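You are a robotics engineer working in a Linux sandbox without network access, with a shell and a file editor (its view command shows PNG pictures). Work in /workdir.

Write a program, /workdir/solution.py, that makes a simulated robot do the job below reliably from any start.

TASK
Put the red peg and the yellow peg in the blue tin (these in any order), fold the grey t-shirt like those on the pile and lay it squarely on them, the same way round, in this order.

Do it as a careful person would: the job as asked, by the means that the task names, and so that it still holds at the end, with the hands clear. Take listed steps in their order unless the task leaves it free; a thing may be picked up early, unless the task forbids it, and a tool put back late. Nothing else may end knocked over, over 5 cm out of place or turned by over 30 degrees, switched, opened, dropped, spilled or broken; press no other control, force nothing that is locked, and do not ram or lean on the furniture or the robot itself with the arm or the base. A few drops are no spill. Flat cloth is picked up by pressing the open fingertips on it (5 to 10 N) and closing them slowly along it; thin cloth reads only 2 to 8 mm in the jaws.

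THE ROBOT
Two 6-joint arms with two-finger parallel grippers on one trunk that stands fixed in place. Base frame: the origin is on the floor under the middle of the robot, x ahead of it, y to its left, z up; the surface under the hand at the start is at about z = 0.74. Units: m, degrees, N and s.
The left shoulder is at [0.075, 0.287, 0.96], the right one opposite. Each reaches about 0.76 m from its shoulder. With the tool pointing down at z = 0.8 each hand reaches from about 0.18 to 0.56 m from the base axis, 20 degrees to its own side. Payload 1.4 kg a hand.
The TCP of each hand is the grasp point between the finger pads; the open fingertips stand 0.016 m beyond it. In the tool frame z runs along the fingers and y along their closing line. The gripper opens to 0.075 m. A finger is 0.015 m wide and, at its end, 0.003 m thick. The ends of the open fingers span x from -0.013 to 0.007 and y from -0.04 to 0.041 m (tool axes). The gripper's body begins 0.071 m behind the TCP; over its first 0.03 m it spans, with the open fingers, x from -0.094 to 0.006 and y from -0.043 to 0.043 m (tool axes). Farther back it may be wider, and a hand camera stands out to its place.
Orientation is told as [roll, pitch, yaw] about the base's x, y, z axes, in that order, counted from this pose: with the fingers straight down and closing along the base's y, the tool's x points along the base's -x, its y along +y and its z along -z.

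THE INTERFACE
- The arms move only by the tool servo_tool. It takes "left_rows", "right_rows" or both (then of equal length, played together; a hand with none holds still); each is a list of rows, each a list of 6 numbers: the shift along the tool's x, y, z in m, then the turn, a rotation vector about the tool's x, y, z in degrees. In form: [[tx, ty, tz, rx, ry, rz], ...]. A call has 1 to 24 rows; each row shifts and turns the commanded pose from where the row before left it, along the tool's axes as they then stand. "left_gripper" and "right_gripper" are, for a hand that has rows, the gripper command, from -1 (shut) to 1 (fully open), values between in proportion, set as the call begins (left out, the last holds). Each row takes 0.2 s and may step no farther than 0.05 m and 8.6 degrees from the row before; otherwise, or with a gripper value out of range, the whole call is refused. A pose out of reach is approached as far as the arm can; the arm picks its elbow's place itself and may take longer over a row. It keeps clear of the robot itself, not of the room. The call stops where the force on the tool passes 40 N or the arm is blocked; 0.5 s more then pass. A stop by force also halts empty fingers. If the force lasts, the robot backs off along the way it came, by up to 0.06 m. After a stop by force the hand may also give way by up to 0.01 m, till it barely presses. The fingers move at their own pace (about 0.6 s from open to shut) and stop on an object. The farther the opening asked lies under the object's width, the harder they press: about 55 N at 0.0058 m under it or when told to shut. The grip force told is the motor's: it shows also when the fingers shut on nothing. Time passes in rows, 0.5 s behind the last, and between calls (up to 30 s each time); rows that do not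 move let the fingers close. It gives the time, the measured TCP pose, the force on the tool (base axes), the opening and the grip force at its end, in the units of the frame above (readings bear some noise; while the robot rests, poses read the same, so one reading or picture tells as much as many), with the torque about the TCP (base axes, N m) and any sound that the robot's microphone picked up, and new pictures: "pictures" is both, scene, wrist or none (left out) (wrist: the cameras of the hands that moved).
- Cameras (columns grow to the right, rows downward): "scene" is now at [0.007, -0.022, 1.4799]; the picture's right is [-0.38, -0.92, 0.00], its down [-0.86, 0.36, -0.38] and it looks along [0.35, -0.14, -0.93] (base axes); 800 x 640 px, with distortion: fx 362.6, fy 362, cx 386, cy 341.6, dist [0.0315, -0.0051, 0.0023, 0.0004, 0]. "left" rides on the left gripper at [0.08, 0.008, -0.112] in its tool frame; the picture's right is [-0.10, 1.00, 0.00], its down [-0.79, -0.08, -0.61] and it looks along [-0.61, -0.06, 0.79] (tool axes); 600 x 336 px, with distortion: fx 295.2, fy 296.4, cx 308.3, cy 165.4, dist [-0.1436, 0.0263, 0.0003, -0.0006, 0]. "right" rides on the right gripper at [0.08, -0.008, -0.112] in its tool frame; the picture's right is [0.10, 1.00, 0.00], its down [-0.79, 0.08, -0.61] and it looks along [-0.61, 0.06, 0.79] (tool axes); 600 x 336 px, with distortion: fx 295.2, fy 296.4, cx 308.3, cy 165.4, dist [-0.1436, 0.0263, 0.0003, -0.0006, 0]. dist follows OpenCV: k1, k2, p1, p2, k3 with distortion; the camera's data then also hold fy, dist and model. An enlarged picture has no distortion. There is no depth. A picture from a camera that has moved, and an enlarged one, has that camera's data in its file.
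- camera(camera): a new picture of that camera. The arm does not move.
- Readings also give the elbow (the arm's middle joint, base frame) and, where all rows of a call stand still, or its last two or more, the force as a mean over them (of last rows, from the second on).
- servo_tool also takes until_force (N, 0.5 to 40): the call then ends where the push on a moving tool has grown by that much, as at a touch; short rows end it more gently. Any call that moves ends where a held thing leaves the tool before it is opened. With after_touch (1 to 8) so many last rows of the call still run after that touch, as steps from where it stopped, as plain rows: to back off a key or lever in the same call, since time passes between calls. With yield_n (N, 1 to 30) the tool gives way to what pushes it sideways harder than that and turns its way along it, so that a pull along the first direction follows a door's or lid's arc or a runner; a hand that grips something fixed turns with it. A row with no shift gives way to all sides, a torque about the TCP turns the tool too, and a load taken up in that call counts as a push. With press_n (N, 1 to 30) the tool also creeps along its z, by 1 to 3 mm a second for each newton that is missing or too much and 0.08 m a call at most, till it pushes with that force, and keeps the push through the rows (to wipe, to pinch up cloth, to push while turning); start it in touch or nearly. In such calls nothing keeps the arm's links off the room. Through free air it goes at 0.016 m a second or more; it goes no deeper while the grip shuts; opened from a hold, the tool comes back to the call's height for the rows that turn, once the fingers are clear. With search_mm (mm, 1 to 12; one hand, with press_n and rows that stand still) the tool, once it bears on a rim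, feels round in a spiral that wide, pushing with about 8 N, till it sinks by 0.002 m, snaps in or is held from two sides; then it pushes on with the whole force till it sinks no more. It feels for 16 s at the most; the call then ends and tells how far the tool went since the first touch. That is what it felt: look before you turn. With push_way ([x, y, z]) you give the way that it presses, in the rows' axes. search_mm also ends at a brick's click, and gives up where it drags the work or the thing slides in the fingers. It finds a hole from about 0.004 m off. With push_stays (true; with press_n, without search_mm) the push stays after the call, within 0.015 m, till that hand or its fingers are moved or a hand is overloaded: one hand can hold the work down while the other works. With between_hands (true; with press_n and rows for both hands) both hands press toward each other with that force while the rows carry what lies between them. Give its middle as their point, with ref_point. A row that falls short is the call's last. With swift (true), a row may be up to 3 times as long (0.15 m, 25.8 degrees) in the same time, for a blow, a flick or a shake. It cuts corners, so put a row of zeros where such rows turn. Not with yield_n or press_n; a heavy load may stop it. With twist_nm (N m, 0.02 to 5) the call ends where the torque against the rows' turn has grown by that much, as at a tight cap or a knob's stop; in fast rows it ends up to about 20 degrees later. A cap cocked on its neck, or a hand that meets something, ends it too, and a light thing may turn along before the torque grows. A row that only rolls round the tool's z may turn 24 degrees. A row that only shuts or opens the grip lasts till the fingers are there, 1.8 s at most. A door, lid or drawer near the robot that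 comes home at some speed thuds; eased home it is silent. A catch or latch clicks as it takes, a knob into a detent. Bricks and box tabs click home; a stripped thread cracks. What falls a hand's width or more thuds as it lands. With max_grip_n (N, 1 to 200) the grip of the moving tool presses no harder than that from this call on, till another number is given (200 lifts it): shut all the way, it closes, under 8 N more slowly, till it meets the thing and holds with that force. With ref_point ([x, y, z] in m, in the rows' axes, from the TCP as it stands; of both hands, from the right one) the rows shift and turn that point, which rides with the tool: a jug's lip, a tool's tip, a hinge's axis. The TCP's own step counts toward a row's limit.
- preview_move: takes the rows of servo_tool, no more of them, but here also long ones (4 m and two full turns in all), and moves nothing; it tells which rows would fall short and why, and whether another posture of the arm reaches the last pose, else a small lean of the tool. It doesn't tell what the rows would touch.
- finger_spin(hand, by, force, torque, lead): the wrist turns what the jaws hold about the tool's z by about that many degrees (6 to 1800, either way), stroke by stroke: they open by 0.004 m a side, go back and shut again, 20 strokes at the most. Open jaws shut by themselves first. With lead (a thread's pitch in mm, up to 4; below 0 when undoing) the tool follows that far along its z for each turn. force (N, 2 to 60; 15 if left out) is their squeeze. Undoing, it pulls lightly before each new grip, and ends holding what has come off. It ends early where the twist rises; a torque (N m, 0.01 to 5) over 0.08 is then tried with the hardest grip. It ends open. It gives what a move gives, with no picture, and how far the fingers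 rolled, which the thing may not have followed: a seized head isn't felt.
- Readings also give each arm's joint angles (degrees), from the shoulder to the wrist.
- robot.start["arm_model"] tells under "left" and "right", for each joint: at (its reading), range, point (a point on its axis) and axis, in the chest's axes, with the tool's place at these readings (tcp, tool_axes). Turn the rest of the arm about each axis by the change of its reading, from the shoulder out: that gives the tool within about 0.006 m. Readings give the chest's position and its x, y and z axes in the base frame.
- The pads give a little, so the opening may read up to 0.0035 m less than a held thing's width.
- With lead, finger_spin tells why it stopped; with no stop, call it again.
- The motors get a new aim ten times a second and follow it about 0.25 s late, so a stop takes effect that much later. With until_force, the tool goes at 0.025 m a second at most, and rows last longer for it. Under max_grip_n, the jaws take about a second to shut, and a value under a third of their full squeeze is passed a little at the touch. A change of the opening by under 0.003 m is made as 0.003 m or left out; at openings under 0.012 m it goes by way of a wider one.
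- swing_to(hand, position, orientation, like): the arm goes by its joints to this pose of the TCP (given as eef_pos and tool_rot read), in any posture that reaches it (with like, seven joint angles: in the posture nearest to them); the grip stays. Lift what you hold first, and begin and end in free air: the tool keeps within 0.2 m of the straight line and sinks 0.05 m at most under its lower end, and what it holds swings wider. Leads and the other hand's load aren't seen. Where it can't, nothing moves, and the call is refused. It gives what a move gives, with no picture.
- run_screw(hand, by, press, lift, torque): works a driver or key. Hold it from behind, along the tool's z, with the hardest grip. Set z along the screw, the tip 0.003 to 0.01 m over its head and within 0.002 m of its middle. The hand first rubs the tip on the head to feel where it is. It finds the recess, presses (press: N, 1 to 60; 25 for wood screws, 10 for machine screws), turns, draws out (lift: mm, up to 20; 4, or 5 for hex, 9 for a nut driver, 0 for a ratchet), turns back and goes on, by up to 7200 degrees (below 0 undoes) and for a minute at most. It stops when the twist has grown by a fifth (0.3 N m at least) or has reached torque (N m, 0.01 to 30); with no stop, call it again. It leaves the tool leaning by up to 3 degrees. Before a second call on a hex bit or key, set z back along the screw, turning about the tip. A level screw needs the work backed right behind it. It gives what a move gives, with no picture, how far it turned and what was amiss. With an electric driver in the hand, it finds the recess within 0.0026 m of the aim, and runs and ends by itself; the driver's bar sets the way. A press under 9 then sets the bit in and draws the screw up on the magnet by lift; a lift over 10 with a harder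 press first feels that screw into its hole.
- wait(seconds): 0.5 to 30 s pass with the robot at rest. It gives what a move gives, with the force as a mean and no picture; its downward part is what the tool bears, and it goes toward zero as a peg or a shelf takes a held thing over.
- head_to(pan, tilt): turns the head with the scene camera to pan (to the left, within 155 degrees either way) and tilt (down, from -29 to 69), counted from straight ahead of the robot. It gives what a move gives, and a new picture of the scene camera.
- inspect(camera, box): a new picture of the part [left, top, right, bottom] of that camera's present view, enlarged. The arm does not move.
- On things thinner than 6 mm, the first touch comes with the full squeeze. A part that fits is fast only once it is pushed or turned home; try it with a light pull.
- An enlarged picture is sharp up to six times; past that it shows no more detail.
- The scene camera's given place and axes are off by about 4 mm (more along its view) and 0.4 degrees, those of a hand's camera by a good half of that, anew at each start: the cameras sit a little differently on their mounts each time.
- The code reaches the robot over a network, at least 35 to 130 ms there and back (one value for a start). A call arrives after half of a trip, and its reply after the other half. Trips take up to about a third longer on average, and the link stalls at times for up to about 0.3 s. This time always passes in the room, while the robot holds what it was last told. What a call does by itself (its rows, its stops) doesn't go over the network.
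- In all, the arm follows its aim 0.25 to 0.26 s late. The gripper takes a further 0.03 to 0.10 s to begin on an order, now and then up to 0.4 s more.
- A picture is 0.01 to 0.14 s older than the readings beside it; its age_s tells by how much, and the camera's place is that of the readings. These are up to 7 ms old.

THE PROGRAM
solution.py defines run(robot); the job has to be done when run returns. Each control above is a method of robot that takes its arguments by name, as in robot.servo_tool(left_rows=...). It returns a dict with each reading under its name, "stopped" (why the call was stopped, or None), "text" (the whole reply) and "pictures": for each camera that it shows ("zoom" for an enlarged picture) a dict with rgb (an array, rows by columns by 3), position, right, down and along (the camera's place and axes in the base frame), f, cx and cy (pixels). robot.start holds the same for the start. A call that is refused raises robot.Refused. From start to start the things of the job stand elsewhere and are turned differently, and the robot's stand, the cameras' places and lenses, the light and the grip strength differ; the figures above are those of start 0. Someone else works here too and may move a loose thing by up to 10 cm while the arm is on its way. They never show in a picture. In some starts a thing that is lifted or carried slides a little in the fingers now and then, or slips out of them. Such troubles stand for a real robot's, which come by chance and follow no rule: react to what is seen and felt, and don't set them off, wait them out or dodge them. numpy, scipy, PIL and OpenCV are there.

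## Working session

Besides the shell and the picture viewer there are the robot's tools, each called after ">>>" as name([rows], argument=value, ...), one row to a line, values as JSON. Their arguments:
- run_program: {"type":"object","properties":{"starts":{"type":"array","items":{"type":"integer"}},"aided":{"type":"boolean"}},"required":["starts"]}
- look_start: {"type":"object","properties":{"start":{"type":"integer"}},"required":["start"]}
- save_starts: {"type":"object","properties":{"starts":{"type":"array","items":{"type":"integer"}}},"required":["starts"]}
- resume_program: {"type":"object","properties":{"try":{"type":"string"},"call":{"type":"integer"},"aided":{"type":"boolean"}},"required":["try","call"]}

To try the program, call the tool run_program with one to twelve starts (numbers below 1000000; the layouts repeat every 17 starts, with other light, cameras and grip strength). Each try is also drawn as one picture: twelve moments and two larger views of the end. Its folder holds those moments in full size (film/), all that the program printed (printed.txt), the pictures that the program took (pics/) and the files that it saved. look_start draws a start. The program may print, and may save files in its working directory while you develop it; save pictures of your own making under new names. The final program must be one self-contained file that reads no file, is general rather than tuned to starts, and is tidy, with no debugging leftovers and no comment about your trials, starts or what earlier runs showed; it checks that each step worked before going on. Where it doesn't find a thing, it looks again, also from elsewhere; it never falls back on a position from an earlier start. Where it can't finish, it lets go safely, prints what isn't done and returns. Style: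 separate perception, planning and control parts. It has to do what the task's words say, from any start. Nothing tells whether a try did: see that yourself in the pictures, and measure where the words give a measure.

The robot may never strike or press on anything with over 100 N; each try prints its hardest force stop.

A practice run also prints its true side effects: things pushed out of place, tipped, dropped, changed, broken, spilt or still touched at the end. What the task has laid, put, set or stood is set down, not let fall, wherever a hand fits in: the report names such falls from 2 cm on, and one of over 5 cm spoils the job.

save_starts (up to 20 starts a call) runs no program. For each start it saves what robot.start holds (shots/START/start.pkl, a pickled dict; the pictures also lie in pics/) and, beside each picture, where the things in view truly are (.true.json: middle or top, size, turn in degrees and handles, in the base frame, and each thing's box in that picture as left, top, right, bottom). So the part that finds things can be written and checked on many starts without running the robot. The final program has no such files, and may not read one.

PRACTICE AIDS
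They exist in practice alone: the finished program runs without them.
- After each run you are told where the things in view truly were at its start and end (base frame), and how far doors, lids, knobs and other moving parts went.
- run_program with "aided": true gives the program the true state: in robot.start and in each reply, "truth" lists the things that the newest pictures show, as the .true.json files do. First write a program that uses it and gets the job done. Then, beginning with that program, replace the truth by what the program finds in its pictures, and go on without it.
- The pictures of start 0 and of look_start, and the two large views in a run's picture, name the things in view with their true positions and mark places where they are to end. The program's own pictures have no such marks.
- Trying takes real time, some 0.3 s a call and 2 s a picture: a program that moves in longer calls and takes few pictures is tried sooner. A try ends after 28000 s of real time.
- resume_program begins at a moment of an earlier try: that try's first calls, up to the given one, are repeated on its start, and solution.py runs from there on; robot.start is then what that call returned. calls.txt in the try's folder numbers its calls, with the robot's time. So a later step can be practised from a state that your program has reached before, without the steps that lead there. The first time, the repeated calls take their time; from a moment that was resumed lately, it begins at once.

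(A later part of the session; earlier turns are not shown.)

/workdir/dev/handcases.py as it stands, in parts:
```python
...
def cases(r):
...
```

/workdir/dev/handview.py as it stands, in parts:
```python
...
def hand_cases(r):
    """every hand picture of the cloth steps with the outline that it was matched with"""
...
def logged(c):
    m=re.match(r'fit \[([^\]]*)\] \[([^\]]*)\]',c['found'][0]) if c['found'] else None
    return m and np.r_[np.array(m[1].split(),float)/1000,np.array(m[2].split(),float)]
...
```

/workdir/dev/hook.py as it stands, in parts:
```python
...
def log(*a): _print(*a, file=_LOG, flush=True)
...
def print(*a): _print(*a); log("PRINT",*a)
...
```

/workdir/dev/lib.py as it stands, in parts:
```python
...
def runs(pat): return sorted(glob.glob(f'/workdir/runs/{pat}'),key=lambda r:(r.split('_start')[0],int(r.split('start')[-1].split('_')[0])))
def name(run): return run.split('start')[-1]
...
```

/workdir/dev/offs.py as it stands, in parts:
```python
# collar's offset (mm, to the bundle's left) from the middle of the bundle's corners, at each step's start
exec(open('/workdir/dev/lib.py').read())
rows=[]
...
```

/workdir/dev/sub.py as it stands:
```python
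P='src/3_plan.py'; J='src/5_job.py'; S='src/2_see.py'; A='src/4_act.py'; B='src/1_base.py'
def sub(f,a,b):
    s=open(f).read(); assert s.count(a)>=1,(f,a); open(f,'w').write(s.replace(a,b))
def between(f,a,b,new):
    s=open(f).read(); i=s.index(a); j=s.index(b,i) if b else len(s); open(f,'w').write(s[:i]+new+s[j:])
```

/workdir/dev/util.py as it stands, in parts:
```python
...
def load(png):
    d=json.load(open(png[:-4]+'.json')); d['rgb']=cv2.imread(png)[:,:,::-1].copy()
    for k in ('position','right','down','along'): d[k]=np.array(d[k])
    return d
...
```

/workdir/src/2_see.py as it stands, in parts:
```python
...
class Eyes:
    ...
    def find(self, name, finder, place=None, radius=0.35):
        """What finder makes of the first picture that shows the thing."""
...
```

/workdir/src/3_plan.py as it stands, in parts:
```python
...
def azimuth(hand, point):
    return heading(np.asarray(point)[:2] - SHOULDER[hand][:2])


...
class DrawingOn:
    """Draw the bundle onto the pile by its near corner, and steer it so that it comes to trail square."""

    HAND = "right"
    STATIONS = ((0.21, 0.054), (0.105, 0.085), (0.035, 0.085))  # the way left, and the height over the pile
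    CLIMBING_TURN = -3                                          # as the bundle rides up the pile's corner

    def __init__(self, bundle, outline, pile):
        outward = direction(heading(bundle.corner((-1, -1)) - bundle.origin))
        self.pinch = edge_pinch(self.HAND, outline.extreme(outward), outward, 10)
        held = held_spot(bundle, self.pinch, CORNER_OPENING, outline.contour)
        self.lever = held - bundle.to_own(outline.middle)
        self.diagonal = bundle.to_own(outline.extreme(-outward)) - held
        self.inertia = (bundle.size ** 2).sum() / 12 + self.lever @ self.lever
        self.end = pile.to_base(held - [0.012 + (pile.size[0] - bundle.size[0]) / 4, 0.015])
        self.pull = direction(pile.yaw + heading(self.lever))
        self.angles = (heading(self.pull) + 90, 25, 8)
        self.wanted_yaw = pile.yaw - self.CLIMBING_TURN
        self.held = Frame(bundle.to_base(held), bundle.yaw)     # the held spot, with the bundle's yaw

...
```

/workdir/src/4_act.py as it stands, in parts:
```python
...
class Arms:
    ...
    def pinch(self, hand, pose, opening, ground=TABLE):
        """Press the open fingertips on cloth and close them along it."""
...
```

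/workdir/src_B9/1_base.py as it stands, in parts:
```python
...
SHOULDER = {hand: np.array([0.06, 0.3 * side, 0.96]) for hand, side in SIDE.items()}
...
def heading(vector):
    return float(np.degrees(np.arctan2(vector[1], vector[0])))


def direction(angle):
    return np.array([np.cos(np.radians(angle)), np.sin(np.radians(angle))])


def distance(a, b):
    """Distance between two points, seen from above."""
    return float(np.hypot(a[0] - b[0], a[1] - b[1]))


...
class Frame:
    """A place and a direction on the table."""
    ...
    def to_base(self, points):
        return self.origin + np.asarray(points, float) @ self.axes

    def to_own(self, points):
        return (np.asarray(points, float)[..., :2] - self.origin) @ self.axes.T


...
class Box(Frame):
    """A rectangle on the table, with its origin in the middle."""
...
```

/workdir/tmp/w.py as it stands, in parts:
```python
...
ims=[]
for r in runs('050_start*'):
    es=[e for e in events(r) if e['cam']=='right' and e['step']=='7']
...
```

```bash
cd /workdir && grep -n "fit \|PRINT\|find_" runs/056_start6/log.txt | cut -c1-170 | sed -n 1,70p; python dev/handview.py 056_start6/2,3,4,5
```

```text
95:   > find_shirt: Outline(area 0.1889)
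97:   > find_shirt: Outline(area 0.1895)
98:   > find_flat_shirt: (Frame([ 0.1948 -0.1707],-0.1), Outline(area 0.1895))
105:   > fit [12. 16. -1.] [ 1.  -1.8 -4.2] 85 1.0
118:   > fit [13.  9. -4.] [ 1.6  4.  -0.9] 96 1.0
133:   > find_lifted_shirt: Frame([0.2278 0.0407],-10.5)
141:   > find_held_fold: [0.1105 0.1115]
146:   > find_held_fold: [0.0984 0.1095]
157:   > find_shirt: Outline(area 0.1446)
160:   > find_shirt: Outline(area 0.1447)
162:   > find_shirt: Outline(area 0.1446)
163:   > find_half_folded_shirt: (Frame([0.2252 0.0388],-10.0), Outline(area 0.1446), [0.0958 0.1065])
168:   > fit [16. -3.  0.] [ 2.9  6.9 -0.9] 142 0.95
183:   > fit [11. 11. 19.] [0.7 7.4 1.1] 130 0.6
188:   > fit [ -4. -10. -10.] [-5.7 -5.  -6.2] 144 0.49
189:PRINT While trying to fold its right side in: the shirt is not where it was seen.
202:   > find_shirt: Outline(area 0.1419)
204:   > find_shirt: Outline(area 0.1419)
205:   > find_half_folded_shirt: (Frame([0.2226 0.0371],-9.7), Outline(area 0.1419), [0.0865 0.108 ])
210:   > fit [17. -1. -1.] [ 1.1  6.2 -0.8] 162 0.94
225:   > fit [13. 13.  8.] [-2.5  4.  -3.8] 128 0.58
230:   > fit [ -4. -10. -11.] [-5.4 -4.5 -6.5] 142 0.54
231:PRINT While trying to fold its right side in: the shirt is not where it was seen.
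244:   > find_shirt: Outline(area 0.1410)
246:   > find_shirt: Outline(area 0.1410)
247:   > find_half_folded_shirt: (Frame([0.2219 0.0369],-9.7), Outline(area 0.1410), [0.0831 0.1088])
252:   > fit [18. -2.  0.] [ 0.6  5.8 -0.9] 169 0.93
267:   > fit [14. 12.  7.] [-2.8  3.7 -4.6] 130 0.6
272:   > fit [ -3.  -8. -10.] [-5.6 -4.2 -6.2] 145 0.52
273:PRINT While trying to fold its right side in: the shirt is not where it was seen.
286:   > find_shirt: Outline(area 0.1402)
288:   > find_shirt: Outline(area 0.1401)
289:   > find_half_folded_shirt: (Frame([0.2216 0.0364],-9.6), Outline(area 0.1401), [0.0798 0.1094])
294:   > fit [16. -3.  1.] [-0.2  4.7 -1.1] 162 0.91
307:   > fit [13. 12.  7.] [-2.7  3.  -3.7] 128 0.58
312:   > fit [ -3. -10. -10.] [-5.4 -3.9 -6.2] 146 0.5
313:PRINT While trying to fold its right side in: the shirt is not where it was seen.
326:   > find_shirt: Outline(area 0.1389)
328:   > find_shirt: Outline(area 0.1389)
329:   > find_half_folded_shirt: (Frame([0.2202 0.035 ],-9.4), Outline(area 0.1389), [0.0762 0.1099])
334:   > fit [17.  3. -2.] [-2.2  3.4 -0.6] 153 0.84
347:   > fit [14. 14.  6.] [-2.7  3.6 -4. ] 129 0.56
352:   > fit [  7. -12.   3.] [-0.7  5.4 -1.2] 145 0.41
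353:PRINT While trying to fold its right side in: the shirt is not where it was seen.
366:   > find_shirt: Outline(area 0.1388)
368:   > find_shirt: Outline(area 0.1388)
369:   > find_half_folded_shirt: (Frame([0.2201 0.0348],-9.4), Outline(area 0.1388), [0.0762 0.11  ])
374:   > fit [19.  3. -1.] [-1.4  5.3 -0.3] 167 0.89
389:   > fit [13. 15.  8.] [-3.2  3.3 -3.3] 128 0.56
394:   > fit [  5. -13.   1.] [-0.8  4.  -0.6] 146 0.46
395:PRINT While trying to fold its right side in: the shirt is not where it was seen.
408:   > find_shirt: Outline(area 0.1379)
409:PRINT GAVE UP fold its right side in
056:6 3 left ['fit [16. -3.  0.] [ 2.9  6.9 -0.9] 142 0.95', 'depth_on_cloth: None']
056:6 3 right ['fit [11. 11. 19.] [0.7 7.4 1.1] 130 0.6']
056:6 3 right ['fit [ -4. -10. -10.] [-5.7 -5.  -6.2] 144 0.49']
056:6 3 left ['fit [17. -1. -1.] [ 1.1  6.2 -0.8] 162 0.94', 'depth_on_cloth: None']
```

View /workdir/tmp/a.png

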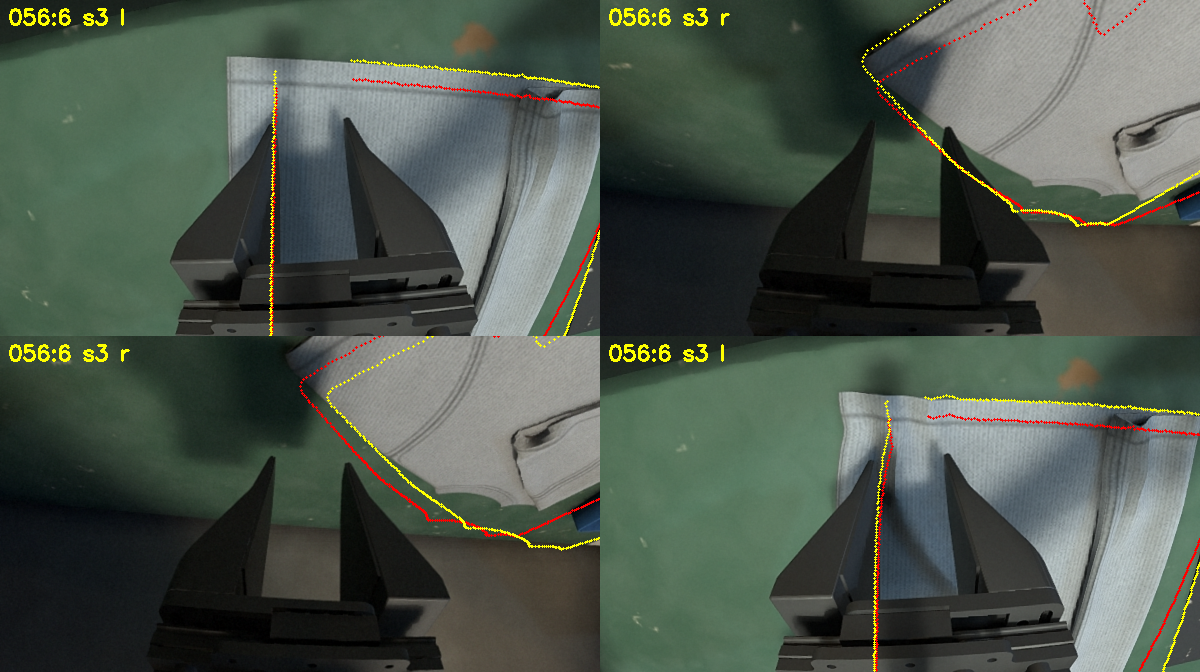

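```bash
cd /workdir && cat dev/score.py dev/lib.py; grep -n "hand_error" -A14 dev/hook.py | head -60; tail -5 runs/056_start31/printed.txt | cut -c1-600; python dev/stages.py '056_start*' 0.17 0.00115 end:0 4
```

```text
import sys,re,glob,numpy as np
np.set_printoptions(precision=0,suppress=True,linewidth=220)
for run in sorted(glob.glob(f'/workdir/runs/{sys.argv[1]}'),key=lambda r:int(r.split('start')[-1])):
    T=[l for l in open(run+'/log.txt') if l.startswith('      T')]
    def parse(l): return eval('['+l[8:].replace(') (','),(')+']')
    if not T: continue
    last=parse(T[-1]); sh=[t for t in last if t[0]=='grey t-shirt']; top=[t for t in last if t[0]!='grey t-shirt' and t[1][2]>0.76]
    firsts=[t for l in T for t in parse(l) if t[0]!='grey t-shirt' and t[1][2]>0.76]
    if not sh or not top: print(run.split('start')[-1],'-'); continue
    sh,top=sh[0],top[0]; a=np.radians(top[2]+90); R=np.array([[np.cos(a),np.sin(a)],[-np.sin(a),np.cos(a)]])
    f=lambda p:(np.array(p)[...,:2]-top[1][:2])@R.T*1000
    C=f(sh[4]); O=f(sh[1])
    C=np.array([C[np.argmax(C@s)] for s in ((1,1),(1,-1),(-1,-1),(-1,1))])
    print(run.split('start')[-1].rjust(4),'moved',(np.array(top[1])-firsts[0][1])[:2]*1000,'c',f(sh[5]),'neck',f(sh[2]),round(sh[2][2]*1000),'top',round(sh[3]*1000),'FL FR NR NL',*C,'own',*O)
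import sys,re,glob; sys.path.insert(0,'/workdir/dev')
from util import *
for _f in sorted(glob.glob('/workdir/src/[1-3]_*.py')): exec(open(_f).read())
np.set_printoptions(precision=3,suppress=True,linewidth=220)
def runs(pat): return sorted(glob.glob(f'/workdir/runs/{pat}'),key=lambda r:(r.split('_start')[0],int(r.split('start')[-1].split('_')[0])))
def name(run): return run.split('start')[-1]
def events(run):
    """list of dict(step, kind 'pic'|'peek'|'found'|'truth', ...) in order"""
    files={c:sorted(glob.glob(f'{run}/pics/*_{c}.png')) for c in ('zoom','scene','left','right')}
    for c in ('scene','left','right'): files[c]=[f for f in files[c] if '/000_' not in f]
    tips={}; k={c:0 for c in files}; step=None; out=[]; last=None
    for l in open(run+'/log.txt'):
        if l.startswith('=='): step=l.split()[1].strip(';')
        for h,v in re.findall(r' ([lr])\d+ \[([^\]]*)\]',l if 'servo' in l else ''): tips[{'l':'left','r':'right'}[h]]=np.array(v.split(),float)
        m=re.search(r'pic:(\w+)',l)
        if m and k[m[1]]<len(files[m[1]]):
            last=dict(step=step,cam=m[1],file=files[m[1]][k[m[1]]],found=[],tips=dict(tips),peek=None,truth=last and last['truth']); k[m[1]]+=1; out.append(last)
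        elif l.startswith('PEEK'): last['peek']=eval(l[5:])
        elif l.startswith('   >') and last: last['found'].append(l[5:].strip())
        elif l.startswith('      T') and last: last['truth']=eval('['+l[8:].replace(') (','),(')+']')
    return out
def fr(t): return Frame(np.array(t[:2]),t[2])
def bgr(d): return cv2.cvtColor(np.ascontiguousarray(d['rgb']),cv2.COLOR_RGB2BGR)
def dots(a,p,pts,z,col,r=1):
    for q in p.project(at_height(pts,z)): cv2.circle(a,tuple(map(int,q)),r,col,-1)
def poly(a,p,pts,z,col): cv2.polylines(a,[np.int32(p.project(at_height(pts,z)))],True,col,1)
def label(a,t): cv2.putText(a,t,(8,24),0,0.7,(0,255,255),2); return a
def show(ims,cols,w=None): cv2.imwrite('/workdir/tmp/a.png',sheet(ims,cols,w))
def outline_near(picture, places, z):
    outlines=[o for o in cloth_outlines(picture,z) if signed_distance(o.contour,places).min()<0.05]
    return min(outlines,key=lambda o:np.linalg.norm(o.middle-np.reshape(places,(-1,2)),axis=1).min(),default=None)
```

View /workdir/tmp/a.png

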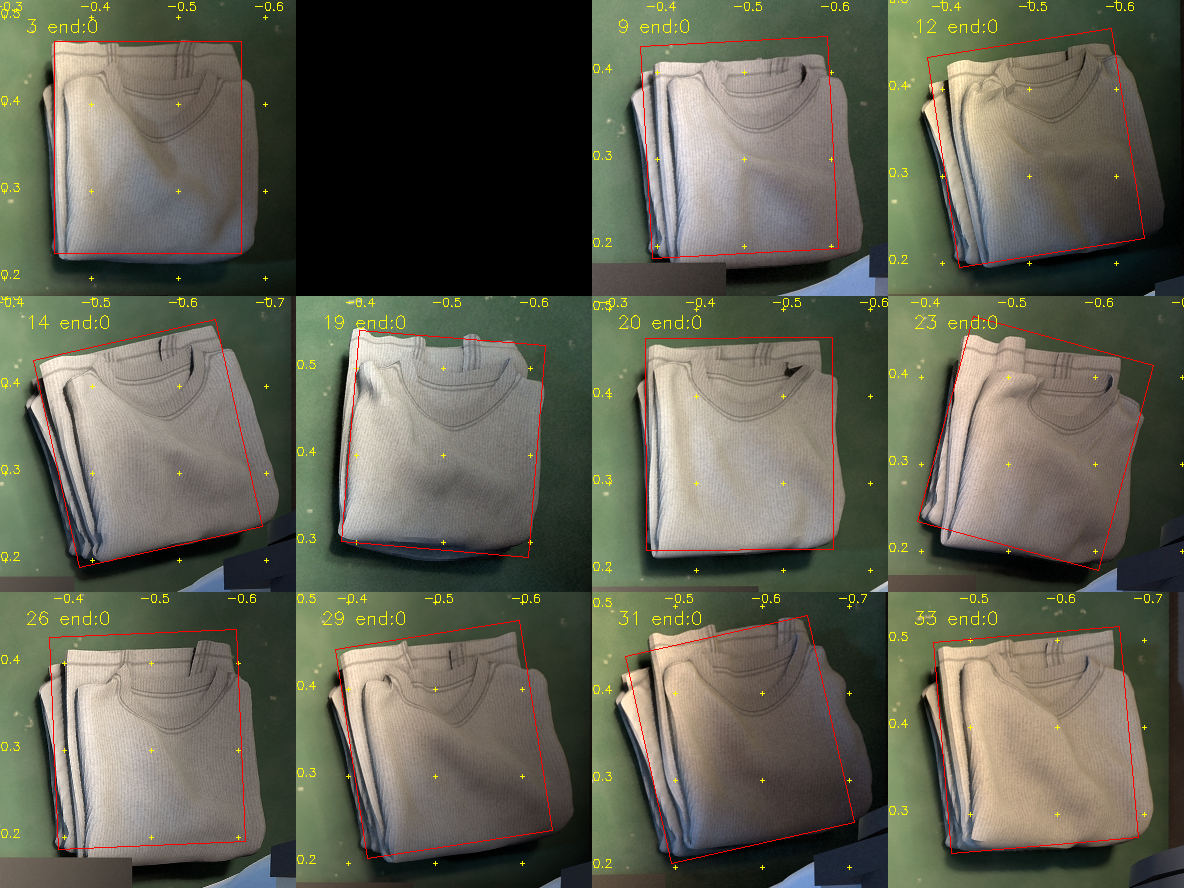

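```bash
cd /workdir && cat > dev/extent.py <<'EOF'
import sys,re,glob,numpy as np
np.set_printoptions(precision=0,suppress=True,linewidth=220)
rows=[]
for pat in sys.argv[1:]:
  for run in sorted(glob.glob(f'/workdir/runs/{pat}'),key=lambda r:int(r.split('start')[-1])):
    T=[l for l in open(run+'/log.txt') if l.startswith('      T')]
    def parse(l): return eval('['+l[8:].replace(') (','),(')+']')
    if not T: continue
    last=parse(T[-1]); sh=[t for t in last if t[0]=='grey t-shirt']; top=[t for t in last if t[0]!='grey t-shirt' and t[1][2]>0.76]
    if not sh or not top: continue
    sh,top=sh[0],top[0]; a=np.radians(top[2]+90); R=np.array([[np.cos(a),np.sin(a)],[-np.sin(a),np.cos(a)]])
    f=lambda p:(np.array(p)[...,:2]-top[1][:2])@R.T*1000
    C=f(sh[4])
    if abs(f(sh[5])).max()>60: continue
    e=np.r_[C[:,0].max()-122,-122-C[:,0].min(),C[:,1].max()-107.5,-107.5-C[:,1].min(),f(sh[5]),f(sh[2])[1]]
    rows.append(e); print(run.split('/')[-1].ljust(13),len(C),'out F N L R | c | neck v',e)
rows=np.array(rows); print('mean',rows.mean(0),'std',rows.std(0))
EOF
python dev/extent.py '056_start*'; python dev/extent.py '055_start*' | tail -1; python dev/extent.py '053_start*' | tail -1; grep -n "truth" dev/hook.py | head; grep -n "fit " dev/hook.py; python - <<'EOF'
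import json,glob
f=sorted(glob.glob('/workdir/shots/0/*scene*.true.json')+glob.glob('/workdir/shots/0/pics/*scene*.true.json'))[0]
d=json.load(open(f))
for t in (d if isinstance(d,list) else d.get('things',d)):
    s=json.dumps(t)
    if 'shirt' in s: print(s[:1100])
EOF
```

```text
056_start3    4 out F N L R | c | neck v [  9.  -2.  -8.   2. -16.  -5. -17.]
056_start9    4 out F N L R | c | neck v [-12.   4. -20.   9. -21. -13. -21.]
056_start12   4 out F N L R | c | neck v [ -1.  -5. -24.  11. -12. -17. -20.]
056_start14   4 out F N L R | c | neck v [ -0.  -5. -12.   4. -13. -10. -20.]
056_start19   4 out F N L R | c | neck v [ 16. -16.   8. -17.  -5.   8.  -9.]
056_start20   4 out F N L R | c | neck v [ -2.   2.  -6.  -9. -14.  -1.  -7.]
056_start23   4 out F N L R | c | neck v [  1.  14.   4.   4. -20.  -7.  -2.]
056_start26   4 out F N L R | c | neck v [ -5.  11. -23.  10. -27. -15. -28.]
056_start29   4 out F N L R | c | neck v [ -1.   7. -12.  -5. -24.  -7.  -0.]
056_start31   4 out F N L R | c | neck v [ 20.  -3. -21.  15. -12. -23. -25.]
056_start33   4 out F N L R | c | neck v [ -1.   2.  -9.  -7. -16.  -4.  -8.]
mean [  2.   1. -11.   2. -16.  -9. -14.] std [ 9.  8. 10.  9.  6.  8.  9.]
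mean [  0.  -3.  -5.  -4. -12.  -4. -15.] std [5. 4. 7. 5. 4. 5. 9.]
mean nan std nan
34:    def __init__(s, r): s.r = r; s.start = r.start; s.Refused = r.Refused; s.n = 0; s.truth = None; s.pics = []
50:            if r.get("truth") and ("scene" in r["pictures"] or "zoom" in r["pictures"]):
51:                t = [(t["name"], t.get("own_corners"), t.get("neck"), t.get("top_z"), t.get("corners"), t.get("centre")) if t["name"] == "grey t-shirt" else (t["name"], t.get("centre", t.get("top")), t["yaw"], t.get("tilt")) for t in r["truth"] if t["name"] in WATCH]
52:                if t != s.truth and t: log("      T", *t)
53:                s.truth = t
{"name": "grey t-shirt", "centre": [0.444, -0.18, 0.742], "corners": [[0.571, 0.095, 0.743], [0.184, 0.002, 0.743], [0.184, -0.362, 0.742], [0.571, -0.455, 0.743]], "top_z": 0.747, "own_corners": [[0.184, -0.362, 0.742], [0.184, 0.002, 0.743], [0.571, 0.095, 0.743], [0.571, -0.455, 0.743]], "lies_open": 1.0, "neck": [0.668, -0.18, 0.742], "box": [256, 198, 501, 405]}
{"name": "folded grey t-shirt", "centre": [0.317, -0.538, 0.771], "size": [0.215, 0.244, 0.021], "yaw": -91.0, "tilt": 0, "foot_top_z": [0.761, 0.781], "box": [487, 218, 560, 316]}/workdir/dev/extent.py:17: RuntimeWarning: Mean of empty slice.
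  rows=np.array(rows); print('mean',rows.mean(0),'std',rows.std(0))
numpy/_core/_methods.py:144: RuntimeWarning: invalid value encountered in scalar divide
  ret = ret.dtype.type(ret / rcount)
numpy/_core/_methods.py:222: RuntimeWarning: Degrees of freedom <= 0 for slice
  ret = _var(a, axis=axis, dtype=dtype, out=out, ddof=ddof,
numpy/_core/_methods.py:180: RuntimeWarning: invalid value encountered in divide
  arrmean = um.true_divide(arrmean, div, out=arrmean,
numpy/_core/_methods.py:214: RuntimeWarning: invalid value encountered in scalar divide
  ret = ret.dtype.type(ret / rcount)
```

```bash
cd /workdir && python dev/extent.py '055_start*'; ls runs | sed 's/_start.*//' | uniq -c | tail -12; for r in 049 050 051 052; do python dev/extent.py $r'_start*' 2>/dev/null| tail -1; done; diff src_B9/3_plan.py src/3_plan.py | grep -A3 -B3 "OVER\|0\.009" | head -50
```

```text
055_start1    4 out F N L R | c | neck v [  1.  -6.   6. -10. -12.   3.  -4.]
055_start3    4 out F N L R | c | neck v [  7.   3.  -6.  -2. -15.  -2. -20.]
055_start10   4 out F N L R | c | neck v [ -5.   6. -12.   7. -22. -11. -24.]
055_start11   4 out F N L R | c | neck v [ -6.  -2. -14.  -1. -14.  -5. -18.]
055_start13   4 out F N L R | c | neck v [  3.  -5.  -7.  -4. -14.  -0. -10.]
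055_start14   4 out F N L R | c | neck v [  4.  -4. -17.   3. -11. -14. -35.]
055_start15   4 out F N L R | c | neck v [  2.  -7.   3.  -9. -12.   2.  -5.]
055_start16   4 out F N L R | c | neck v [  1.  -4.   1.  -6.  -9.  -3. -15.]
055_start25   4 out F N L R | c | neck v [  4.  -7.  -2.  -5.  -8.  -5. -11.]
055_start41   4 out F N L R | c | neck v [-8. -4. -4. -8. -7. -4. -6.]
mean [  0.  -3.  -5.  -4. -12.  -4. -15.] std [5. 4. 7. 5. 4. 5. 9.]
     12 045
     12 046
      1 047
      1 048
      1 049
     12 050
     12 051
      3 052
     12 053
     12 054
     12 055
     12 056
mean nan std nan
mean [ 16. -20.  -3.  -8.   3.  -0.  -7.] std [ 4.  2.  7.  6.  2.  6. 11.]
mean nan std nan
mean nan std nan
>     little to the right, as the top layer shifts the other way when it is drawn onto the pile.
433,434c440,442
<     LIFT = ((-0.01, 0.05, 0), (-0.005, 0.14, 0), (0.01, HEIGHT, 0))
<     OVER = ((0.2, 0.195, 0.03), (0.13, 0.15, 0.038), (0.07, 0.1, 0.023), (0.02, 0.05, 0.006), (-0.006, 0.02, 0))
---
>     LIFT = ((-0.01, 0.05, 0, 0), (-0.005, 0.14, 0, 0), (0.01, HEIGHT, 0, 0))
>     OVER = ((0.2, 0.195, -0.002, 0.03), (0.13, 0.15, -0.003, 0.036), (0.07, 0.1, -0.006, 0.019),
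>             (0.02, 0.05, -0.009, -0.002), (-0.006, 0.02, -0.009, -0.009))
442c450
<         held = np.array([held_spot(self.lane, pose, SHOULDER_OPENING, strip.origin) for pose in self.pinches.values()])
---
```

```bash
cd /workdir && cat > tmp/reg.py <<'EOF'
exec(open('/workdir/dev/lib.py').read())
np.set_printoptions(precision=0,suppress=True,linewidth=220)
rows=[]
for run in runs('050_start*')+runs('055_start*')+runs('056_start*'):
    txt=open(run+'/log.txt').read()
    T=[l for l in txt.split('\n') if l.startswith('      T')]
    parse=lambda l: eval('['+l[8:].replace(') (','),(')+']')
    last=parse(T[-1]); sh=[t for t in last if t[0]=='grey t-shirt']; top=[t for t in last if t[0]!='grey t-shirt' and t[1][2]>0.76]
    if not sh or not top: continue
    sh,top=sh[0],top[0]; P=Frame(np.array(top[1][:2]),top[2]+90)
    C=P.to_own(sh[4])*1000
    if abs(P.to_own(sh[5])).max()>0.06: continue
    C=np.array([C[np.argmax(C@s)] for s in ((1,1),(1,-1),(-1,-1),(-1,1))])
    m=re.findall(r'bundle=Box\(\[([^\]]*)\],([-\d.]+),\[([^\]]*)\]\) pile=Box\(\[([^\]]*)\],([-\d.]+)',txt)[-1]
    B=Box(np.array(m[0].split(),float),float(m[1]),np.array(m[2].split(),float)); Q=Frame(np.array(m[3].split(),float),float(m[4]))
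    # truth of the bundle before the drag
    i=txt.rfind('== 7'); j=txt.find('servo',i)
    Tb=[l for l in txt[:j].split('\n') if l.startswith('      T')][-1]
    sb=[t for t in parse(Tb) if t[0]=='grey t-shirt'][0]
    Cb=B.to_own(sb[4])*1000; Cb=np.array([Cb[np.argmax(Cb@s)] for s in ((1,1),(1,-1),(-1,-1),(-1,1))])
    yaw=lambda C:(heading(C[0]+C[1]-C[2]-C[3])+heading(C[0]+C[3]-C[1]-C[2])-90)/2
    print(run.split('/')[-1].replace('_start',':').ljust(7),int(name(run))%17,'pile',P.origin*1000,round(P.yaw),'seen-true',P.to_own(Q.origin)*1000,round(Q.yaw-P.yaw,1),'| bundle true-seen',Cb.mean(0),round(yaw(Cb),1),'size',B.size*1000,'| end',C.mean(0),round(yaw(C),1),'NR',C[2],'NR before',Cb[2])
EOF
python tmp/reg.py | sort -k2,2n
```

```text
050:0   0 pile [ 317. -538.] -1 seen-true [ -3. -10.] -1.2 | bundle true-seen [ 4. 11.] 0.2 size [235. 218.] | end [15. -6.] -2.7 NR [-101. -100.] NR before [-113.  -88.]
050:17  0 pile [ 317. -538.] -1 seen-true [-1. -3.] -0.8 | bundle true-seen [4. 2.] -0.6 size [240. 217.] | end [14. -5.] -0.3 NR [-101. -102.] NR before [-115.  -97.]
055:1   1 pile [ 389. -505.] 9 seen-true [-0. 12.] -1.2 | bundle true-seen [ 5. -8.] -0.3 size [236. 215.] | end [4. 7.] 0.2 NR [-116.  -93.] NR before [-114. -109.]
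050:2   2 pile [ 404. -501.] -3 seen-true [ 7. -6.] -2.1 | bundle true-seen [-7.  3.] 0.7 size [241. 211.] | end [18.  7.] 1.1 NR [-92. -92.] NR before [-120.  -96.]
050:36  2 pile [ 404. -501.] -3 seen-true [12.  2.] -1.2 | bundle true-seen [-2. -7.] -0.3 size [245. 217.] | end [24.  5.] -0.0 NR [-92. -91.] NR before [-120. -108.]
056:19  2 pile [ 404. -501.] -3 seen-true [9. 1.] -1.7 | bundle true-seen [-2. -0.] -1.1 size [245. 213.] | end [15. 11.] -0.7 NR [-106.  -91.] NR before [-122.  -98.]
055:3   3 pile [ 340. -455.] 2 seen-true [  7. -10.] -1.6 | bundle true-seen [-8.  9.] -0.6 size [246. 224.] | end [3. 1.] -2.3 NR [-125.  -94.] NR before [-133.  -92.]
056:20  3 pile [ 340. -455.] 2 seen-true [5. 5.] -1.8 | bundle true-seen [-2. -3.] -0.1 size [240. 206.] | end [-1.  3.] 0.4 NR [-116.  -92.] NR before [-119. -100.]
056:3   3 pile [ 340. -455.] 2 seen-true [  9. -11.] -2.0 | bundle true-seen [-8.  4.] -0.4 size [250. 217.] | end [ 4. -2.] -1.6 NR [-120.  -98.] NR before [-131.  -95.]
050:4   4 pile [ 383. -571.] 1 seen-true [ 3. -8.] -1.0 | bundle true-seen [11.  5.] -1.2 size [235. 217.] | end [18. -7.] -1.6 NR [-101. -103.] NR before [-103.  -91.]
050:22  5 pile [ 390. -578.] 1 seen-true [ 6. -8.] -2.0 | bundle true-seen [1. 7.] 0.1 size [243. 225.] | end [20.  8.] -0.1 NR [-96. -94.] NR before [-114.  -99.]
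050:39  5 pile [ 390. -578.] 1 seen-true [-1.  3.] -1.9 | bundle true-seen [ 6. -3.] 0.6 size [245. 215.] | end [19.  5.] 0.0 NR [-99. -93.] NR before [-115. -104.]
050:5   5 pile [ 390. -578.] 1 seen-true [3. 0.] -1.9 | bundle true-seen [0. 1.] 0.1 size [243. 219.] | end [20.  5.] -0.4 NR [-95. -93.] NR before [-116.  -99.]
056:23  6 pile [ 330. -547.] -14 seen-true [-10.  13.] -1.2 | bundle true-seen [17. -9.] 1.8 size [236. 201.] | end [-6. -1.] 8.1 NR [-111. -111.] NR before [ -94. -108.]
050:24  7 pile [ 359. -607.] -9 seen-true [ 5. -7.] -1.6 | bundle true-seen [-2.  4.] -0.3 size [247. 215.] | end [18.  1.] -0.0 NR [-102. -100.] NR before [-124.  -96.]
050:7   7 pile [ 359. -607.] -9 seen-true [0. 4.] -1.8 | bundle true-seen [ 7. -2.] 0.4 size [239. 218.] | end [19.  9.] -0.5 NR [-99. -96.] NR before [-106. -106.]
055:41  7 pile [ 359. -607.] -9 seen-true [-3. -4.] -1.3 | bundle true-seen [ 1. -1.] -0.6 size [234. 207.] | end [-0. -0.] 1.8 NR [-108.  -99.] NR before [-110.  -99.]
050:8   8 pile [ 411. -484.] -6 seen-true [-2.  8.] -1.5 | bundle true-seen [ 8. -4.] 0.4 size [235. 208.] | end [14.  5.] -0.2 NR [-103.  -90.] NR before [-108. -103.]
055:25  8 pile [ 411. -484.] -6 seen-true [18. -7.] -1.5 | bundle true-seen [-11.  -1.] 0.9 size [240. 210.] | end [ 7. -0.] 2.4 NR [-105. -103.] NR before [-127. -101.]
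056:26  9 pile [ 304. -494.] 5 seen-true [ 7. -3.] -2.6 | bundle true-seen [-2. -1.] -1.3 size [243. 210.] | end [-10. -13.] -2.1 NR [-133. -103.] NR before [-120.  -88.]
056:9   9 pile [ 304. -494.] 5 seen-true [ 9. -2.] -2.0 | bundle true-seen [-1. -2.] 0.1 size [237. 214.] | end [ -9. -14.] -0.3 NR [-124. -116.] NR before [-115. -102.]
055:10  10 pile [ 322. -505.] 10 seen-true [-5. -7.] -2.7 | bundle true-seen [5. 8.] -0.0 size [241. 218.] | end [-7. -7.] -1.4 NR [-128. -103.] NR before [-115.  -92.]
055:11  11 pile [ 380. -502.] -6 seen-true [ 7. -5.] -1.7 | bundle true-seen [-3.  0.] 0.2 size [238. 204.] | end [-1. -6.] 0.2 NR [-116.  -96.] NR before [-116.  -98.]
050:12  12 pile [ 341. -513.] 11 seen-true [-7.  7.] -1.9 | bundle true-seen [18. -1.] 0.8 size [228. 215.] | end [14.  1.] 2.2 NR [-103. -100.] NR before [-98. -99.]
056:12  12 pile [ 341. -513.] 11 seen-true [-7.  7.] -2.1 | bundle true-seen [18. -5.] -0.1 size [231. 207.] | end [ -0. -15.] -1.5 NR [-115. -106.] NR before [ -96. -102.]
056:29  12 pile [ 341. -513.] 11 seen-true [1. 2.] -2.2 | bundle true-seen [-3.  3.] -1.0 size [239. 215.] | end [-7. -3.] -1.8 NR [-129.  -94.] NR before [-121.  -90.]
055:13  13 pile [ 419. -514.] -1 seen-true [0. 4.] -2.0 | bundle true-seen [ 4. -6.] -1.0 size [242. 209.] | end [3. 1.] -1.6 NR [-117.  -92.] NR before [-114. -103.]
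055:14  14 pile [ 330. -564.] 14 seen-true [ 3. -1.] -1.8 | bundle true-seen [-790.  195.] 12.9 size [332. 208.] | end [ 3. -7.] -2.2 NR [-118.  -92.] NR before [-864.   60.]
056:14  14 pile [ 330. -564.] 14 seen-true [ 3. -1.] -1.4 | bundle true-seen [-1.  3.] -0.4 size [239. 215.] | end [ 1. -8.] -0.3 NR [-117. -104.] NR before [-121.  -96.]
056:31  14 pile [ 330. -564.] 14 seen-true [ 13. -15.] -1.4 | bundle true-seen [-16.   9.] -0.6 size [250. 219.] | end [  6. -18.] -6.2 NR [-119. -100.] NR before [-135.  -84.]
055:15  15 pile [ 401. -567.] 0 seen-true [  9. -10.] -2.0 | bundle true-seen [-7. 11.] -0.6 size [246. 219.] | end [4. 6.] -1.7 NR [-115.  -93.] NR before [-125.  -91.]
055:16  16 pile [ 383. -576.] 7 seen-true [ 0. -3.] -1.3 | bundle true-seen [12.  9.] -1.2 size [235. 225.] | end [6. 3.] -0.7 NR [-118.  -96.] NR before [-110.  -88.]
056:33  16 pile [ 383. -576.] 7 seen-true [3. 0.] -2.1 | bundle true-seen [4. 6.] -1.7 size [235. 207.] | end [2. 2.] -2.4 NR [-124.  -90.] NR before [-119.  -90.]
```

```bash
cd /workdir && for s in 9 19; do awk '/^== 7/{f=1} f' runs/056_start$s/log.txt | grep -v "^      T\|^      d" | cut -c1-200 | grep -v "wait\|inspe\|camer" | head -44; done
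```

```text
== 7 lay it squarely on the pile; after call 196; tin=Box([0.6644 0.1259],-0.2,[0.104 0.094]) shirt=Frame([ 0.247  -0.0846],-2.3) bundle=Box([ 0.5736 -0.2585],2.3,[0.2371 0.2144]) pile=Box([ 0.313  -0
   > find_overhang: 0.3181683874076339
   > find_shirt: Outline(area 0.0507)
   > fit_box: Box([ 0.5735 -0.2585],2.2,[0.237  0.2143])
199  328.4 servo r19 [ 0.464 -0.352  0.797] [-46.   8.   7.] F[-1.  0.  1.] w55.2 g0 
   > fit [ 7. -2.  6.] [-0.3 -0.9 -0.5] 29 0.97
   > depth_on_cloth: 0.011999999999999983
202  330.6 servo r3 [ 0.464 -0.352  0.757] [-46.   9.   8.] F[-0. -0.  1.] w55.2 g0 
203  332.0 servo r4 [ 0.463 -0.35   0.74 ] [-45.   9.   8.] F[-2. -1. 15.] w55.2 g0 P 
204  332.9 servo r2 [ 0.463 -0.35   0.741] [-45.   9.   8.] F[-2. -1. 10.] w55.2 g0 P 
205  338.5 servo r1 [ 0.467 -0.348  0.739] [-45.   9.   9.] F[-3. -1.  8.] w30.2 g0 P 
206  339.6 servo r1 [ 0.473 -0.344  0.74 ] [-46.   9.  11.] F[1. 0. 8.] w11.0 g4 P 
207  340.6 servo r1 [ 0.473 -0.344  0.74 ] [-46.   9.  11.] F[0. 1. 8.] w5.0 g59 
208  344.0 servo r14 [ 0.347 -0.427  0.831] [-46.  16.   4.] F[ 3. -0. -1.] w5.0 g59 
209  344.8 servo r1 [ 0.346 -0.426  0.83 ] [-46.  15.   6.] F[ 3.  0. -0.] w5.0 g59 
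NOTE {'name': 'trail', 'expected': [0.5653, -0.2593], 'corner': [0.5543, -0.2835], 'yaw': -4.6176, 'held': [0.3568, -0.4279], 'hand': [0.3527, -0.428, 0.8357]}
NOTE {'name': 'seen', 'yaw': -7.4016}
211  347.1 servo r8 [ 0.28  -0.501  0.859] [-47.  19.   8.] F[ 1.  1. -2.] w5.0 g58 
212  347.8 servo r1 [ 0.277 -0.5    0.862] [-46.  19.   8.] F[ 2. -1. -0.] w5.0 g59 
NOTE {'name': 'trail', 'expected': [0.4863, -0.328], 'corner': [0.4681, -0.3412], 'yaw': -3.1731, 'held': [0.2821, -0.5019], 'hand': [0.2837, -0.5029, 0.8674]}
NOTE {'name': 'seen', 'yaw': -2.7617}
214  349.5 servo r5 [ 0.231 -0.555  0.861] [-47.  21.   7.] F[-0.  3. -0.] w5.0 g59 
215  351.3 servo r6 [ 0.209 -0.585  0.798] [-47.  21.   8.] F[-0.  0.  2.] w5.0 g59 
NOTE {'name': 'end', 'yaw': 3.0487}
216  352.2 servo r1 [ 0.211 -0.589  0.797] [-46.  22.   8.] F[ 2. -0.  1.] w28.1 g0 
217  353.6 servo r4 [ 0.198 -0.605  0.863] [-46.  23.   7.] F[ 1. -1. -2.] w28.1 g0 
218  356.2 servo r10 [ 0.07  -0.57   0.966] [-87.   9.   0.] F[-1.  1. -0.] w28.1 g0 
   > find_overhang: 0.010016641497913452
== end; after call 219; tin=Box([0.6644 0.1259],-0.2,[0.104 0.094]) shirt=Frame([ 0.247  -0.0846],-2.3) bundle=Box([ 0.5735 -0.2585],2.2,[0.237  0.2143]) pile=Box([ 0.313  -0.4953],3.0,[0.244 0.215])
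== 7 lay it squarely on the pile; after call 194; tin=Box([0.7494 0.13  ],-12.6,[0.104 0.094]) shirt=Frame([ 0.2587 -0.0534],-4.4) bundle=Box([ 0.6973 -0.2848],-1.7,[0.2456 0.2126]) pile=Box([ 0.4128 
   > find_overhang: 0.3158923600304667
   > find_shirt: Outline(area 0.0522)
   > fit_box: Box([ 0.6973 -0.2848],-1.7,[0.2454 0.2127])
197  342.1 servo r23 [ 0.581 -0.371  0.799] [-51.   9.   6.] F[-0.  0.  1.] w54.6 g0 
   > fit [-4.  9. -6.] [2.  0.7 0.4] 29 1.0
   > depth_on_cloth: 0.010999999999999982
200  344.6 servo r3 [ 0.586 -0.373  0.765] [-51.  11.   8.] F[ 5. -1. -1.] w54.6 g0 
201  345.5 servo r2 [ 0.591 -0.377  0.77 ] [-51.  12.   8.] F[-3.  0. -0.] w54.6 g0 
202  346.9 servo r4 [ 0.588 -0.376  0.751] [-51.  12.   8.] F[ 0. -0.  3.] w54.6 g0 P 
203  347.9 servo r2 [ 0.588 -0.376  0.749] [-51.  12.   8.] F[-2. -1.  6.] w54.6 g0 P 
204  348.9 servo r1 [ 0.593 -0.375  0.749] [-52.  12.   9.] F[2. 0. 9.] w29.8 g1 P 
205  350.1 servo r1 [ 0.597 -0.373  0.75 ] [-52.  12.  10.] F[-2.  2.  6.] w10.9 g4 P 
206  355.7 servo r1 [ 0.597 -0.373  0.75 ] [-52.  12.  10.] F[3. 1. 8.] w6.2 g23 
207  359.2 servo r14 [ 0.474 -0.465  0.833] [-54.  18.   4.] F[ 3. -0. -1.] w6.2 g22 
208  360.0 servo r1 [ 0.48  -0.465  0.837] [-54.  18.   6.] F[ 0. -0. -2.] w6.2 g22 
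NOTE {'name': 'trail', 'expected': [0.6932, -0.292], 'corner': [0.6904, -0.3052], 'yaw': 5.3767, 'held': [0.4777, -0.456], 'hand': [0.4756, -0.4565, 0.8342]}
NOTE {'name': 'seen', 'yaw': 3.4384}
210  362.4 servo r8 [ 0.398 -0.523  0.867] [-56.  21.   8.] F[ 3. -1. -0.] w6.2 g22 
211  363.2 servo r1 [ 0.394 -0.521  0.867] [-55.  22.   8.] F[ 4. -1.  0.] w6.2 g22 
NOTE {'name': 'trail', 'expected': [0.614, -0.3615], 'corner': [0.6148, -0.3592], 'yaw': 2.2822, 'held': [0.3899, -0.5136], 'hand': [0.3897, -0.5124, 0.8657]}
NOTE {'name': 'seen', 'yaw': 2.5784}
213  365.0 servo r5 [ 0.336 -0.564  0.868] [-56.  24.   7.] F[ 2. -1. -0.] w6.2 g23 
214  366.8 servo r6 [ 0.307 -0.587  0.803] [-57.  27.   8.] F[0. 0. 2.] w6.2 g22 
NOTE {'name': 'end', 'yaw': 2.9958}
215  367.8 servo r1 [ 0.307 -0.588  0.802] [-57.  27.   8.] F[-1.  2.  1.] w28.2 g0 
216  369.2 servo r4 [ 0.297 -0.604  0.868] [-58.  29.   8.] F[ 1. -1. -1.] w28.2 g0 
217  371.8 servo r10 [ 0.072 -0.574  0.97 ] [-88.   9.   0.] F[-0. -0. -1.] w28.2 g0 
   > find_overhang: 0.0034944696338214745
== end; after call 218; tin=Box([0.7494 0.13  ],-12.6,[0.104 0.094]) shirt=Frame([ 0.2587 -0.0534],-4.4) bundle=Box([ 0.6973 -0.2848],-1.7,[0.2454 0.2127]) pile=Box([ 0.4128 -0.5008],-4.7,[0.244 0.215
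```

```bash
cd /workdir && cat > tmp/reg2.py <<'EOF'
exec(open('/workdir/dev/lib.py').read())
np.set_printoptions(precision=1,suppress=True,linewidth=220)
rows=[]
for run in runs('050_start*')+runs('055_start*')+runs('056_start*'):
    txt=open(run+'/log.txt').read()
    T=[l for l in txt.split('\n') if l.startswith('      T')]
    parse=lambda l: eval('['+l[8:].replace(') (','),(')+']')
    last=parse(T[-1]); sh=[t for t in last if t[0]=='grey t-shirt']; top=[t for t in last if t[0]!='grey t-shirt' and t[1][2]>0.76]
    if not sh or not top: continue
    sh,top=sh[0],top[0]; P=Frame(np.array(top[1][:2]),top[2]+90)
    C=P.to_own(sh[4])*1000
    if abs(P.to_own(sh[5])).max()>0.06: continue
    C=np.array([C[np.argmax(C@s)] for s in ((1,1),(1,-1),(-1,-1),(-1,1))])
    m=re.findall(r'pile=Box\(\[([^\]]*)\],([-\d.]+)',txt)[-1]; Q=np.array(m[0].split(),float)
    s=txt[txt.rfind('== 7'):]
    e=np.array(re.findall(r'fit \[([^\]]*)\]',s)[-1].split(),float)[:2]
    tips=[np.array(t.split(),float) for t in re.findall(r'servo r\d+ \[([^\]]*)\]',s)]
    a0=azimuth('right',tips[0]); end=P.to_base([-0.1,-0.085]); a1=azimuth('right',end)
    rot=lambda e:Frame(np.zeros(2),a1-a0).to_base(e)-e
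    cam=(Q-P.origin)*1000
    R=P.axes
    rows.append(dict(run=run.split('/')[-1][:3],d=C.mean(0),nr=C[2]+[122,107.5],rot=R@rot(e),rot_true=R@rot(e-cam),cam=R@cam,x=P.origin[0],y=P.origin[1],yaw=P.yaw,r0=distance(tips[0],SHOULDER['right']),r1=distance(end,SHOULDER['right']),da=a1-a0,e=R@e,et=R@(e-cam)))
def fit(target,feats):
    A=[];b=[]
    for r in rows:
        for k in (0,1):
            row=[(r['run']==q)*(k==j) for q in('050','055','056') for j in (0,1)]
            for f in feats:
                v=r[f]
                row+= [v[k]] if np.ndim(v) else [(v-np.mean([q[f] for q in rows]))*(k==j) for j in (0,1)]
            A.append(row); b.append(r[target][k])
    A=np.array(A,float);b=np.array(b); x=np.linalg.lstsq(A,b,rcond=None)[0]; res=(b-A@x).reshape(-1,2)
    print(target,feats,'base',x[:6],'coef',np.round(x[6:],2).tolist(),'res',res.std(0))
for t in('d','nr'):
    for feats in([],['rot'],['rot_true'],['x'],['r0'],['r1'],['da'],['yaw'],['x','rot'],['r0','rot'],['x','rot_true'],['x','yaw'],['x','e']): fit(t,feats)
print('mean true error',np.mean([r['et'] for r in rows],0),np.std([r['et'] for r in rows],0),'cam',np.mean([r['cam'] for r in rows],0),np.std([r['cam'] for r in rows],0), 'r0',np.mean([r['r0'] for r in rows]),np.std([r['r0'] for r in rows]))
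EOF
python tmp/reg2.py
```

```text
d [] base [17.6  2.2  2.  -0.4 -0.5 -5.3] coef [] res [4.9 6.4]
d ['rot'] base [16.8  1.6  1.9 -0.5 -0.5 -5.1] coef [0.22] res [4.8 6.5]
d ['rot_true'] base [13.9 -0.2 -0.5 -1.8 -1.7 -6.4] coef [0.7] res [4.  6.1]
d ['x'] base [16.6  0.8  0.9 -1.9  1.6 -2.5] coef [98.46, 133.96] res [3.9 4.9]
d ['r0'] base [16.1 -0.3  1.4 -1.3  1.7 -1.7] coef [60.25, 97.8] res [4.2 5. ]
d ['r1'] base [17.1  2.   1.9 -0.4  0.2 -5.1] coef [43.02, 14.45] res [4.6 6.4]
d ['da'] base [16.   0.3  1.  -1.5  2.1 -2.2] coef [0.72, 0.84] res [4.  5.5]
d ['yaw'] base [17.5  1.1  2.  -0.3 -0.4 -4.2] coef [-0.03, -0.36] res [4.9 6. ]
d ['x', 'rot'] base [16.8  0.9  0.9 -1.9  1.6 -2.5] coef [100.36, 134.09, -0.04] res [3.9 4.9]
d ['r0', 'rot'] base [15.7 -0.6  1.4 -1.3  1.6 -1.6] coef [57.13, 98.16, 0.1] res [4.2 5. ]
d ['x', 'rot_true'] base [14.9 -0.2 -0.2 -2.4  0.8 -3.4] coef [88.26, 113.69, 0.35] res [3.3 5.1]
d ['x', 'yaw'] base [16.9  0.3  0.8 -1.7  1.4 -2.1] coef [104.48, 121.27, 0.1, -0.21] res [3.8 4.8]
d ['x', 'e'] base [18.3 -0.2  1.  -1.8  1.3 -3.2] coef [108.49, 113.86, 0.33] res [4.1 4.4]
nr [] base [23.3 11.2  5.5 11.4  2.4  7.1] coef [] res [6.  5.8]
nr ['rot'] base [21.   9.7  5.2 11.1  2.4  7.9] coef [0.59] res [5.2 6. ]
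nr ['rot_true'] base [20.   9.1  3.2 10.1  1.4  6.2] coef [0.63] res [5.7 5.3]
nr ['x'] base [22.3 10.2  4.3 10.2  4.6  9.4] coef [103.14, 107.72] res [5.1 4.8]
nr ['r0'] base [21.1  9.9  4.6 10.9  5.6  9.1] coef [86.96, 53.65] res [4.8 5.4]
nr ['r1'] base [23.  10.9  5.4 11.3  2.9  7.6] coef [28.05, 25.79] res [5.9 5.7]
nr ['da'] base [21.2 10.1  4.1 10.7  6.   9. ] coef [0.95, 0.49] res [4.7 5.5]
nr ['yaw'] base [22.1 11.4  5.6 11.4  3.6  6.9] coef [-0.39, 0.06] res [5.4 5.8]
nr ['x', 'rot'] base [21.   9.2  4.4 10.   4.2  9.9] coef [83.29, 106.4, 0.38] res [4.8 4.9]
nr ['r0', 'rot'] base [19.7  8.7  4.6 10.7  5.2  9.7] coef [74.24, 55.12, 0.42] res [4.4 5.4]
nr ['x', 'rot_true'] base [20.7  9.2  3.2  9.7  3.9  8.6] coef [93.71, 88.99, 0.32] res [4.9 4.7]
nr ['x', 'yaw'] base [21.6 10.7  4.6 10.   5.1  9. ] coef [85.96, 120.7, -0.28, 0.21] res [4.8 4.6]
nr ['x', 'e'] base [21.7 10.5  4.2 10.1  4.7  9.7] coef [99.66, 114.69, -0.11] res [5.  4.8]
mean true error [-4.8  3.3] [5.2 4.9] cam [ 3.1 -1.6] [6.1 6.7] r0 0.4788690469891202 0.04973029763030205
```

```bash
cd /workdir && cp -r src src_B10 && cat dev/depths.py | head -30; nproc; python - <<'EOF'
exec(open('dev/sub.py').read())
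sub(P,'''        self.end = pile.to_base(held - [0.012 + (pile.size[0] - bundle.size[0]) / 4, 0.015])
        self.pull = direction(pile.yaw + heading(self.lever))
''','''        self.pull = direction(pile.yaw + heading(self.lever))
        springing = 0.125 * (distance(self.pinch.tip, SHOULDER[self.HAND]) - 0.48)  # as the arm's stretch eases
        self.end = pile.to_base(held - [0.013 + (pile.size[0] - bundle.size[0]) / 4, 0.012]) + springing * self.pull
''')
sub(P,"    CLIMBING_TURN = -3                                          #","    CLIMBING_TURN = -3.5                                        #")
EOF
cat > dev/cases.py <<'EOF'
exec(open('/workdir/dev/handview.py').read().split("if __name__")[0])
import pickle
from multiprocessing import Pool
def job(r):
    try: return hand_cases(r)
    except Exception as e: print(r,e); return []
if __name__=='__main__':
    R=[r for p in sys.argv[1:] for r in runs(p)]
    with Pool(4) as pool: C=[c for cs in pool.map(job,R) for c in cs]
    pickle.dump(C,open('/workdir/tmp/cases.pkl','wb')); print(len(C))
EOF
time python dev/cases.py '050_start*' '055_start*' '056_start*'
```

```text
exec(open('/workdir/dev/handview.py').read().split("if __name__")[0])
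import pickle
from multiprocessing import Pool
def firsts(r):
    step=None; out=[]; prev=''; cur=None
    for l in open(r+'/log.txt'):
        if l.startswith('=='): step=l.split()[1]
        if step not in ('2','3','4','7'): continue
        m=re.search(r'pic:(left|right)',l)
        if m: cur=dict(down=None,w=[]); out.append(cur)
        ms=re.findall(r' ([lr])(\d+) \[([^\]]*)\] \[([^\]]*)\] F\[[^\]]*\] w([\d.]+) g(\d+)',l)
        if len(ms)==1 and cur is not None:
            h,k,p,a,w,g=ms[0]
            if ' P' in l and not cur['w'] and float(w)>31: cur['down']=(np.array(p.split(),float),np.array(a.split(),float))
            if prev.rstrip().endswith(' P') and ' P' not in l and k=='1' and float(w)<11: cur['w'].append(float(w))
            prev=l
    return out
def work(r):
    try: C=hand_cases(r); F=firsts(r)
    except Exception as e: print(r,e); return []
    if len(C)!=len(F): print(r,len(C),len(F)); return []
    for c,f in zip(C,F):
        c.update(f); p=Picture(load(c['file'])); ol=Outline(c['contour'],c['edge'],c['z'])
        c['err']=hand_error(p,c['tip'],ol,RADIUS[c['step']]); c['old']=logged(c); c['depth']=None
        if c['down'] is not None and c['err'] is not None:
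            spot=c['down'][0]+c['err'][:3]; way=direction(c['down'][1][0]+c['err'][5]+90); way=way*np.sign(way@(ol.middle-spot[:2]))
            c['spot'],c['way']=spot,way
            c['depth']=depth_on_cloth(p,c['tip'],c['err'],spot,way)
            c['roll']=(c['down'][1][2]+c['err'][3:5]@direction(c['down'][1][0]))*np.sign(direction(c['down'][1][0]+90)@way)
    return C
2
276
real	0m5.149s
user	0m9.412s
sys	0m0.493s
```

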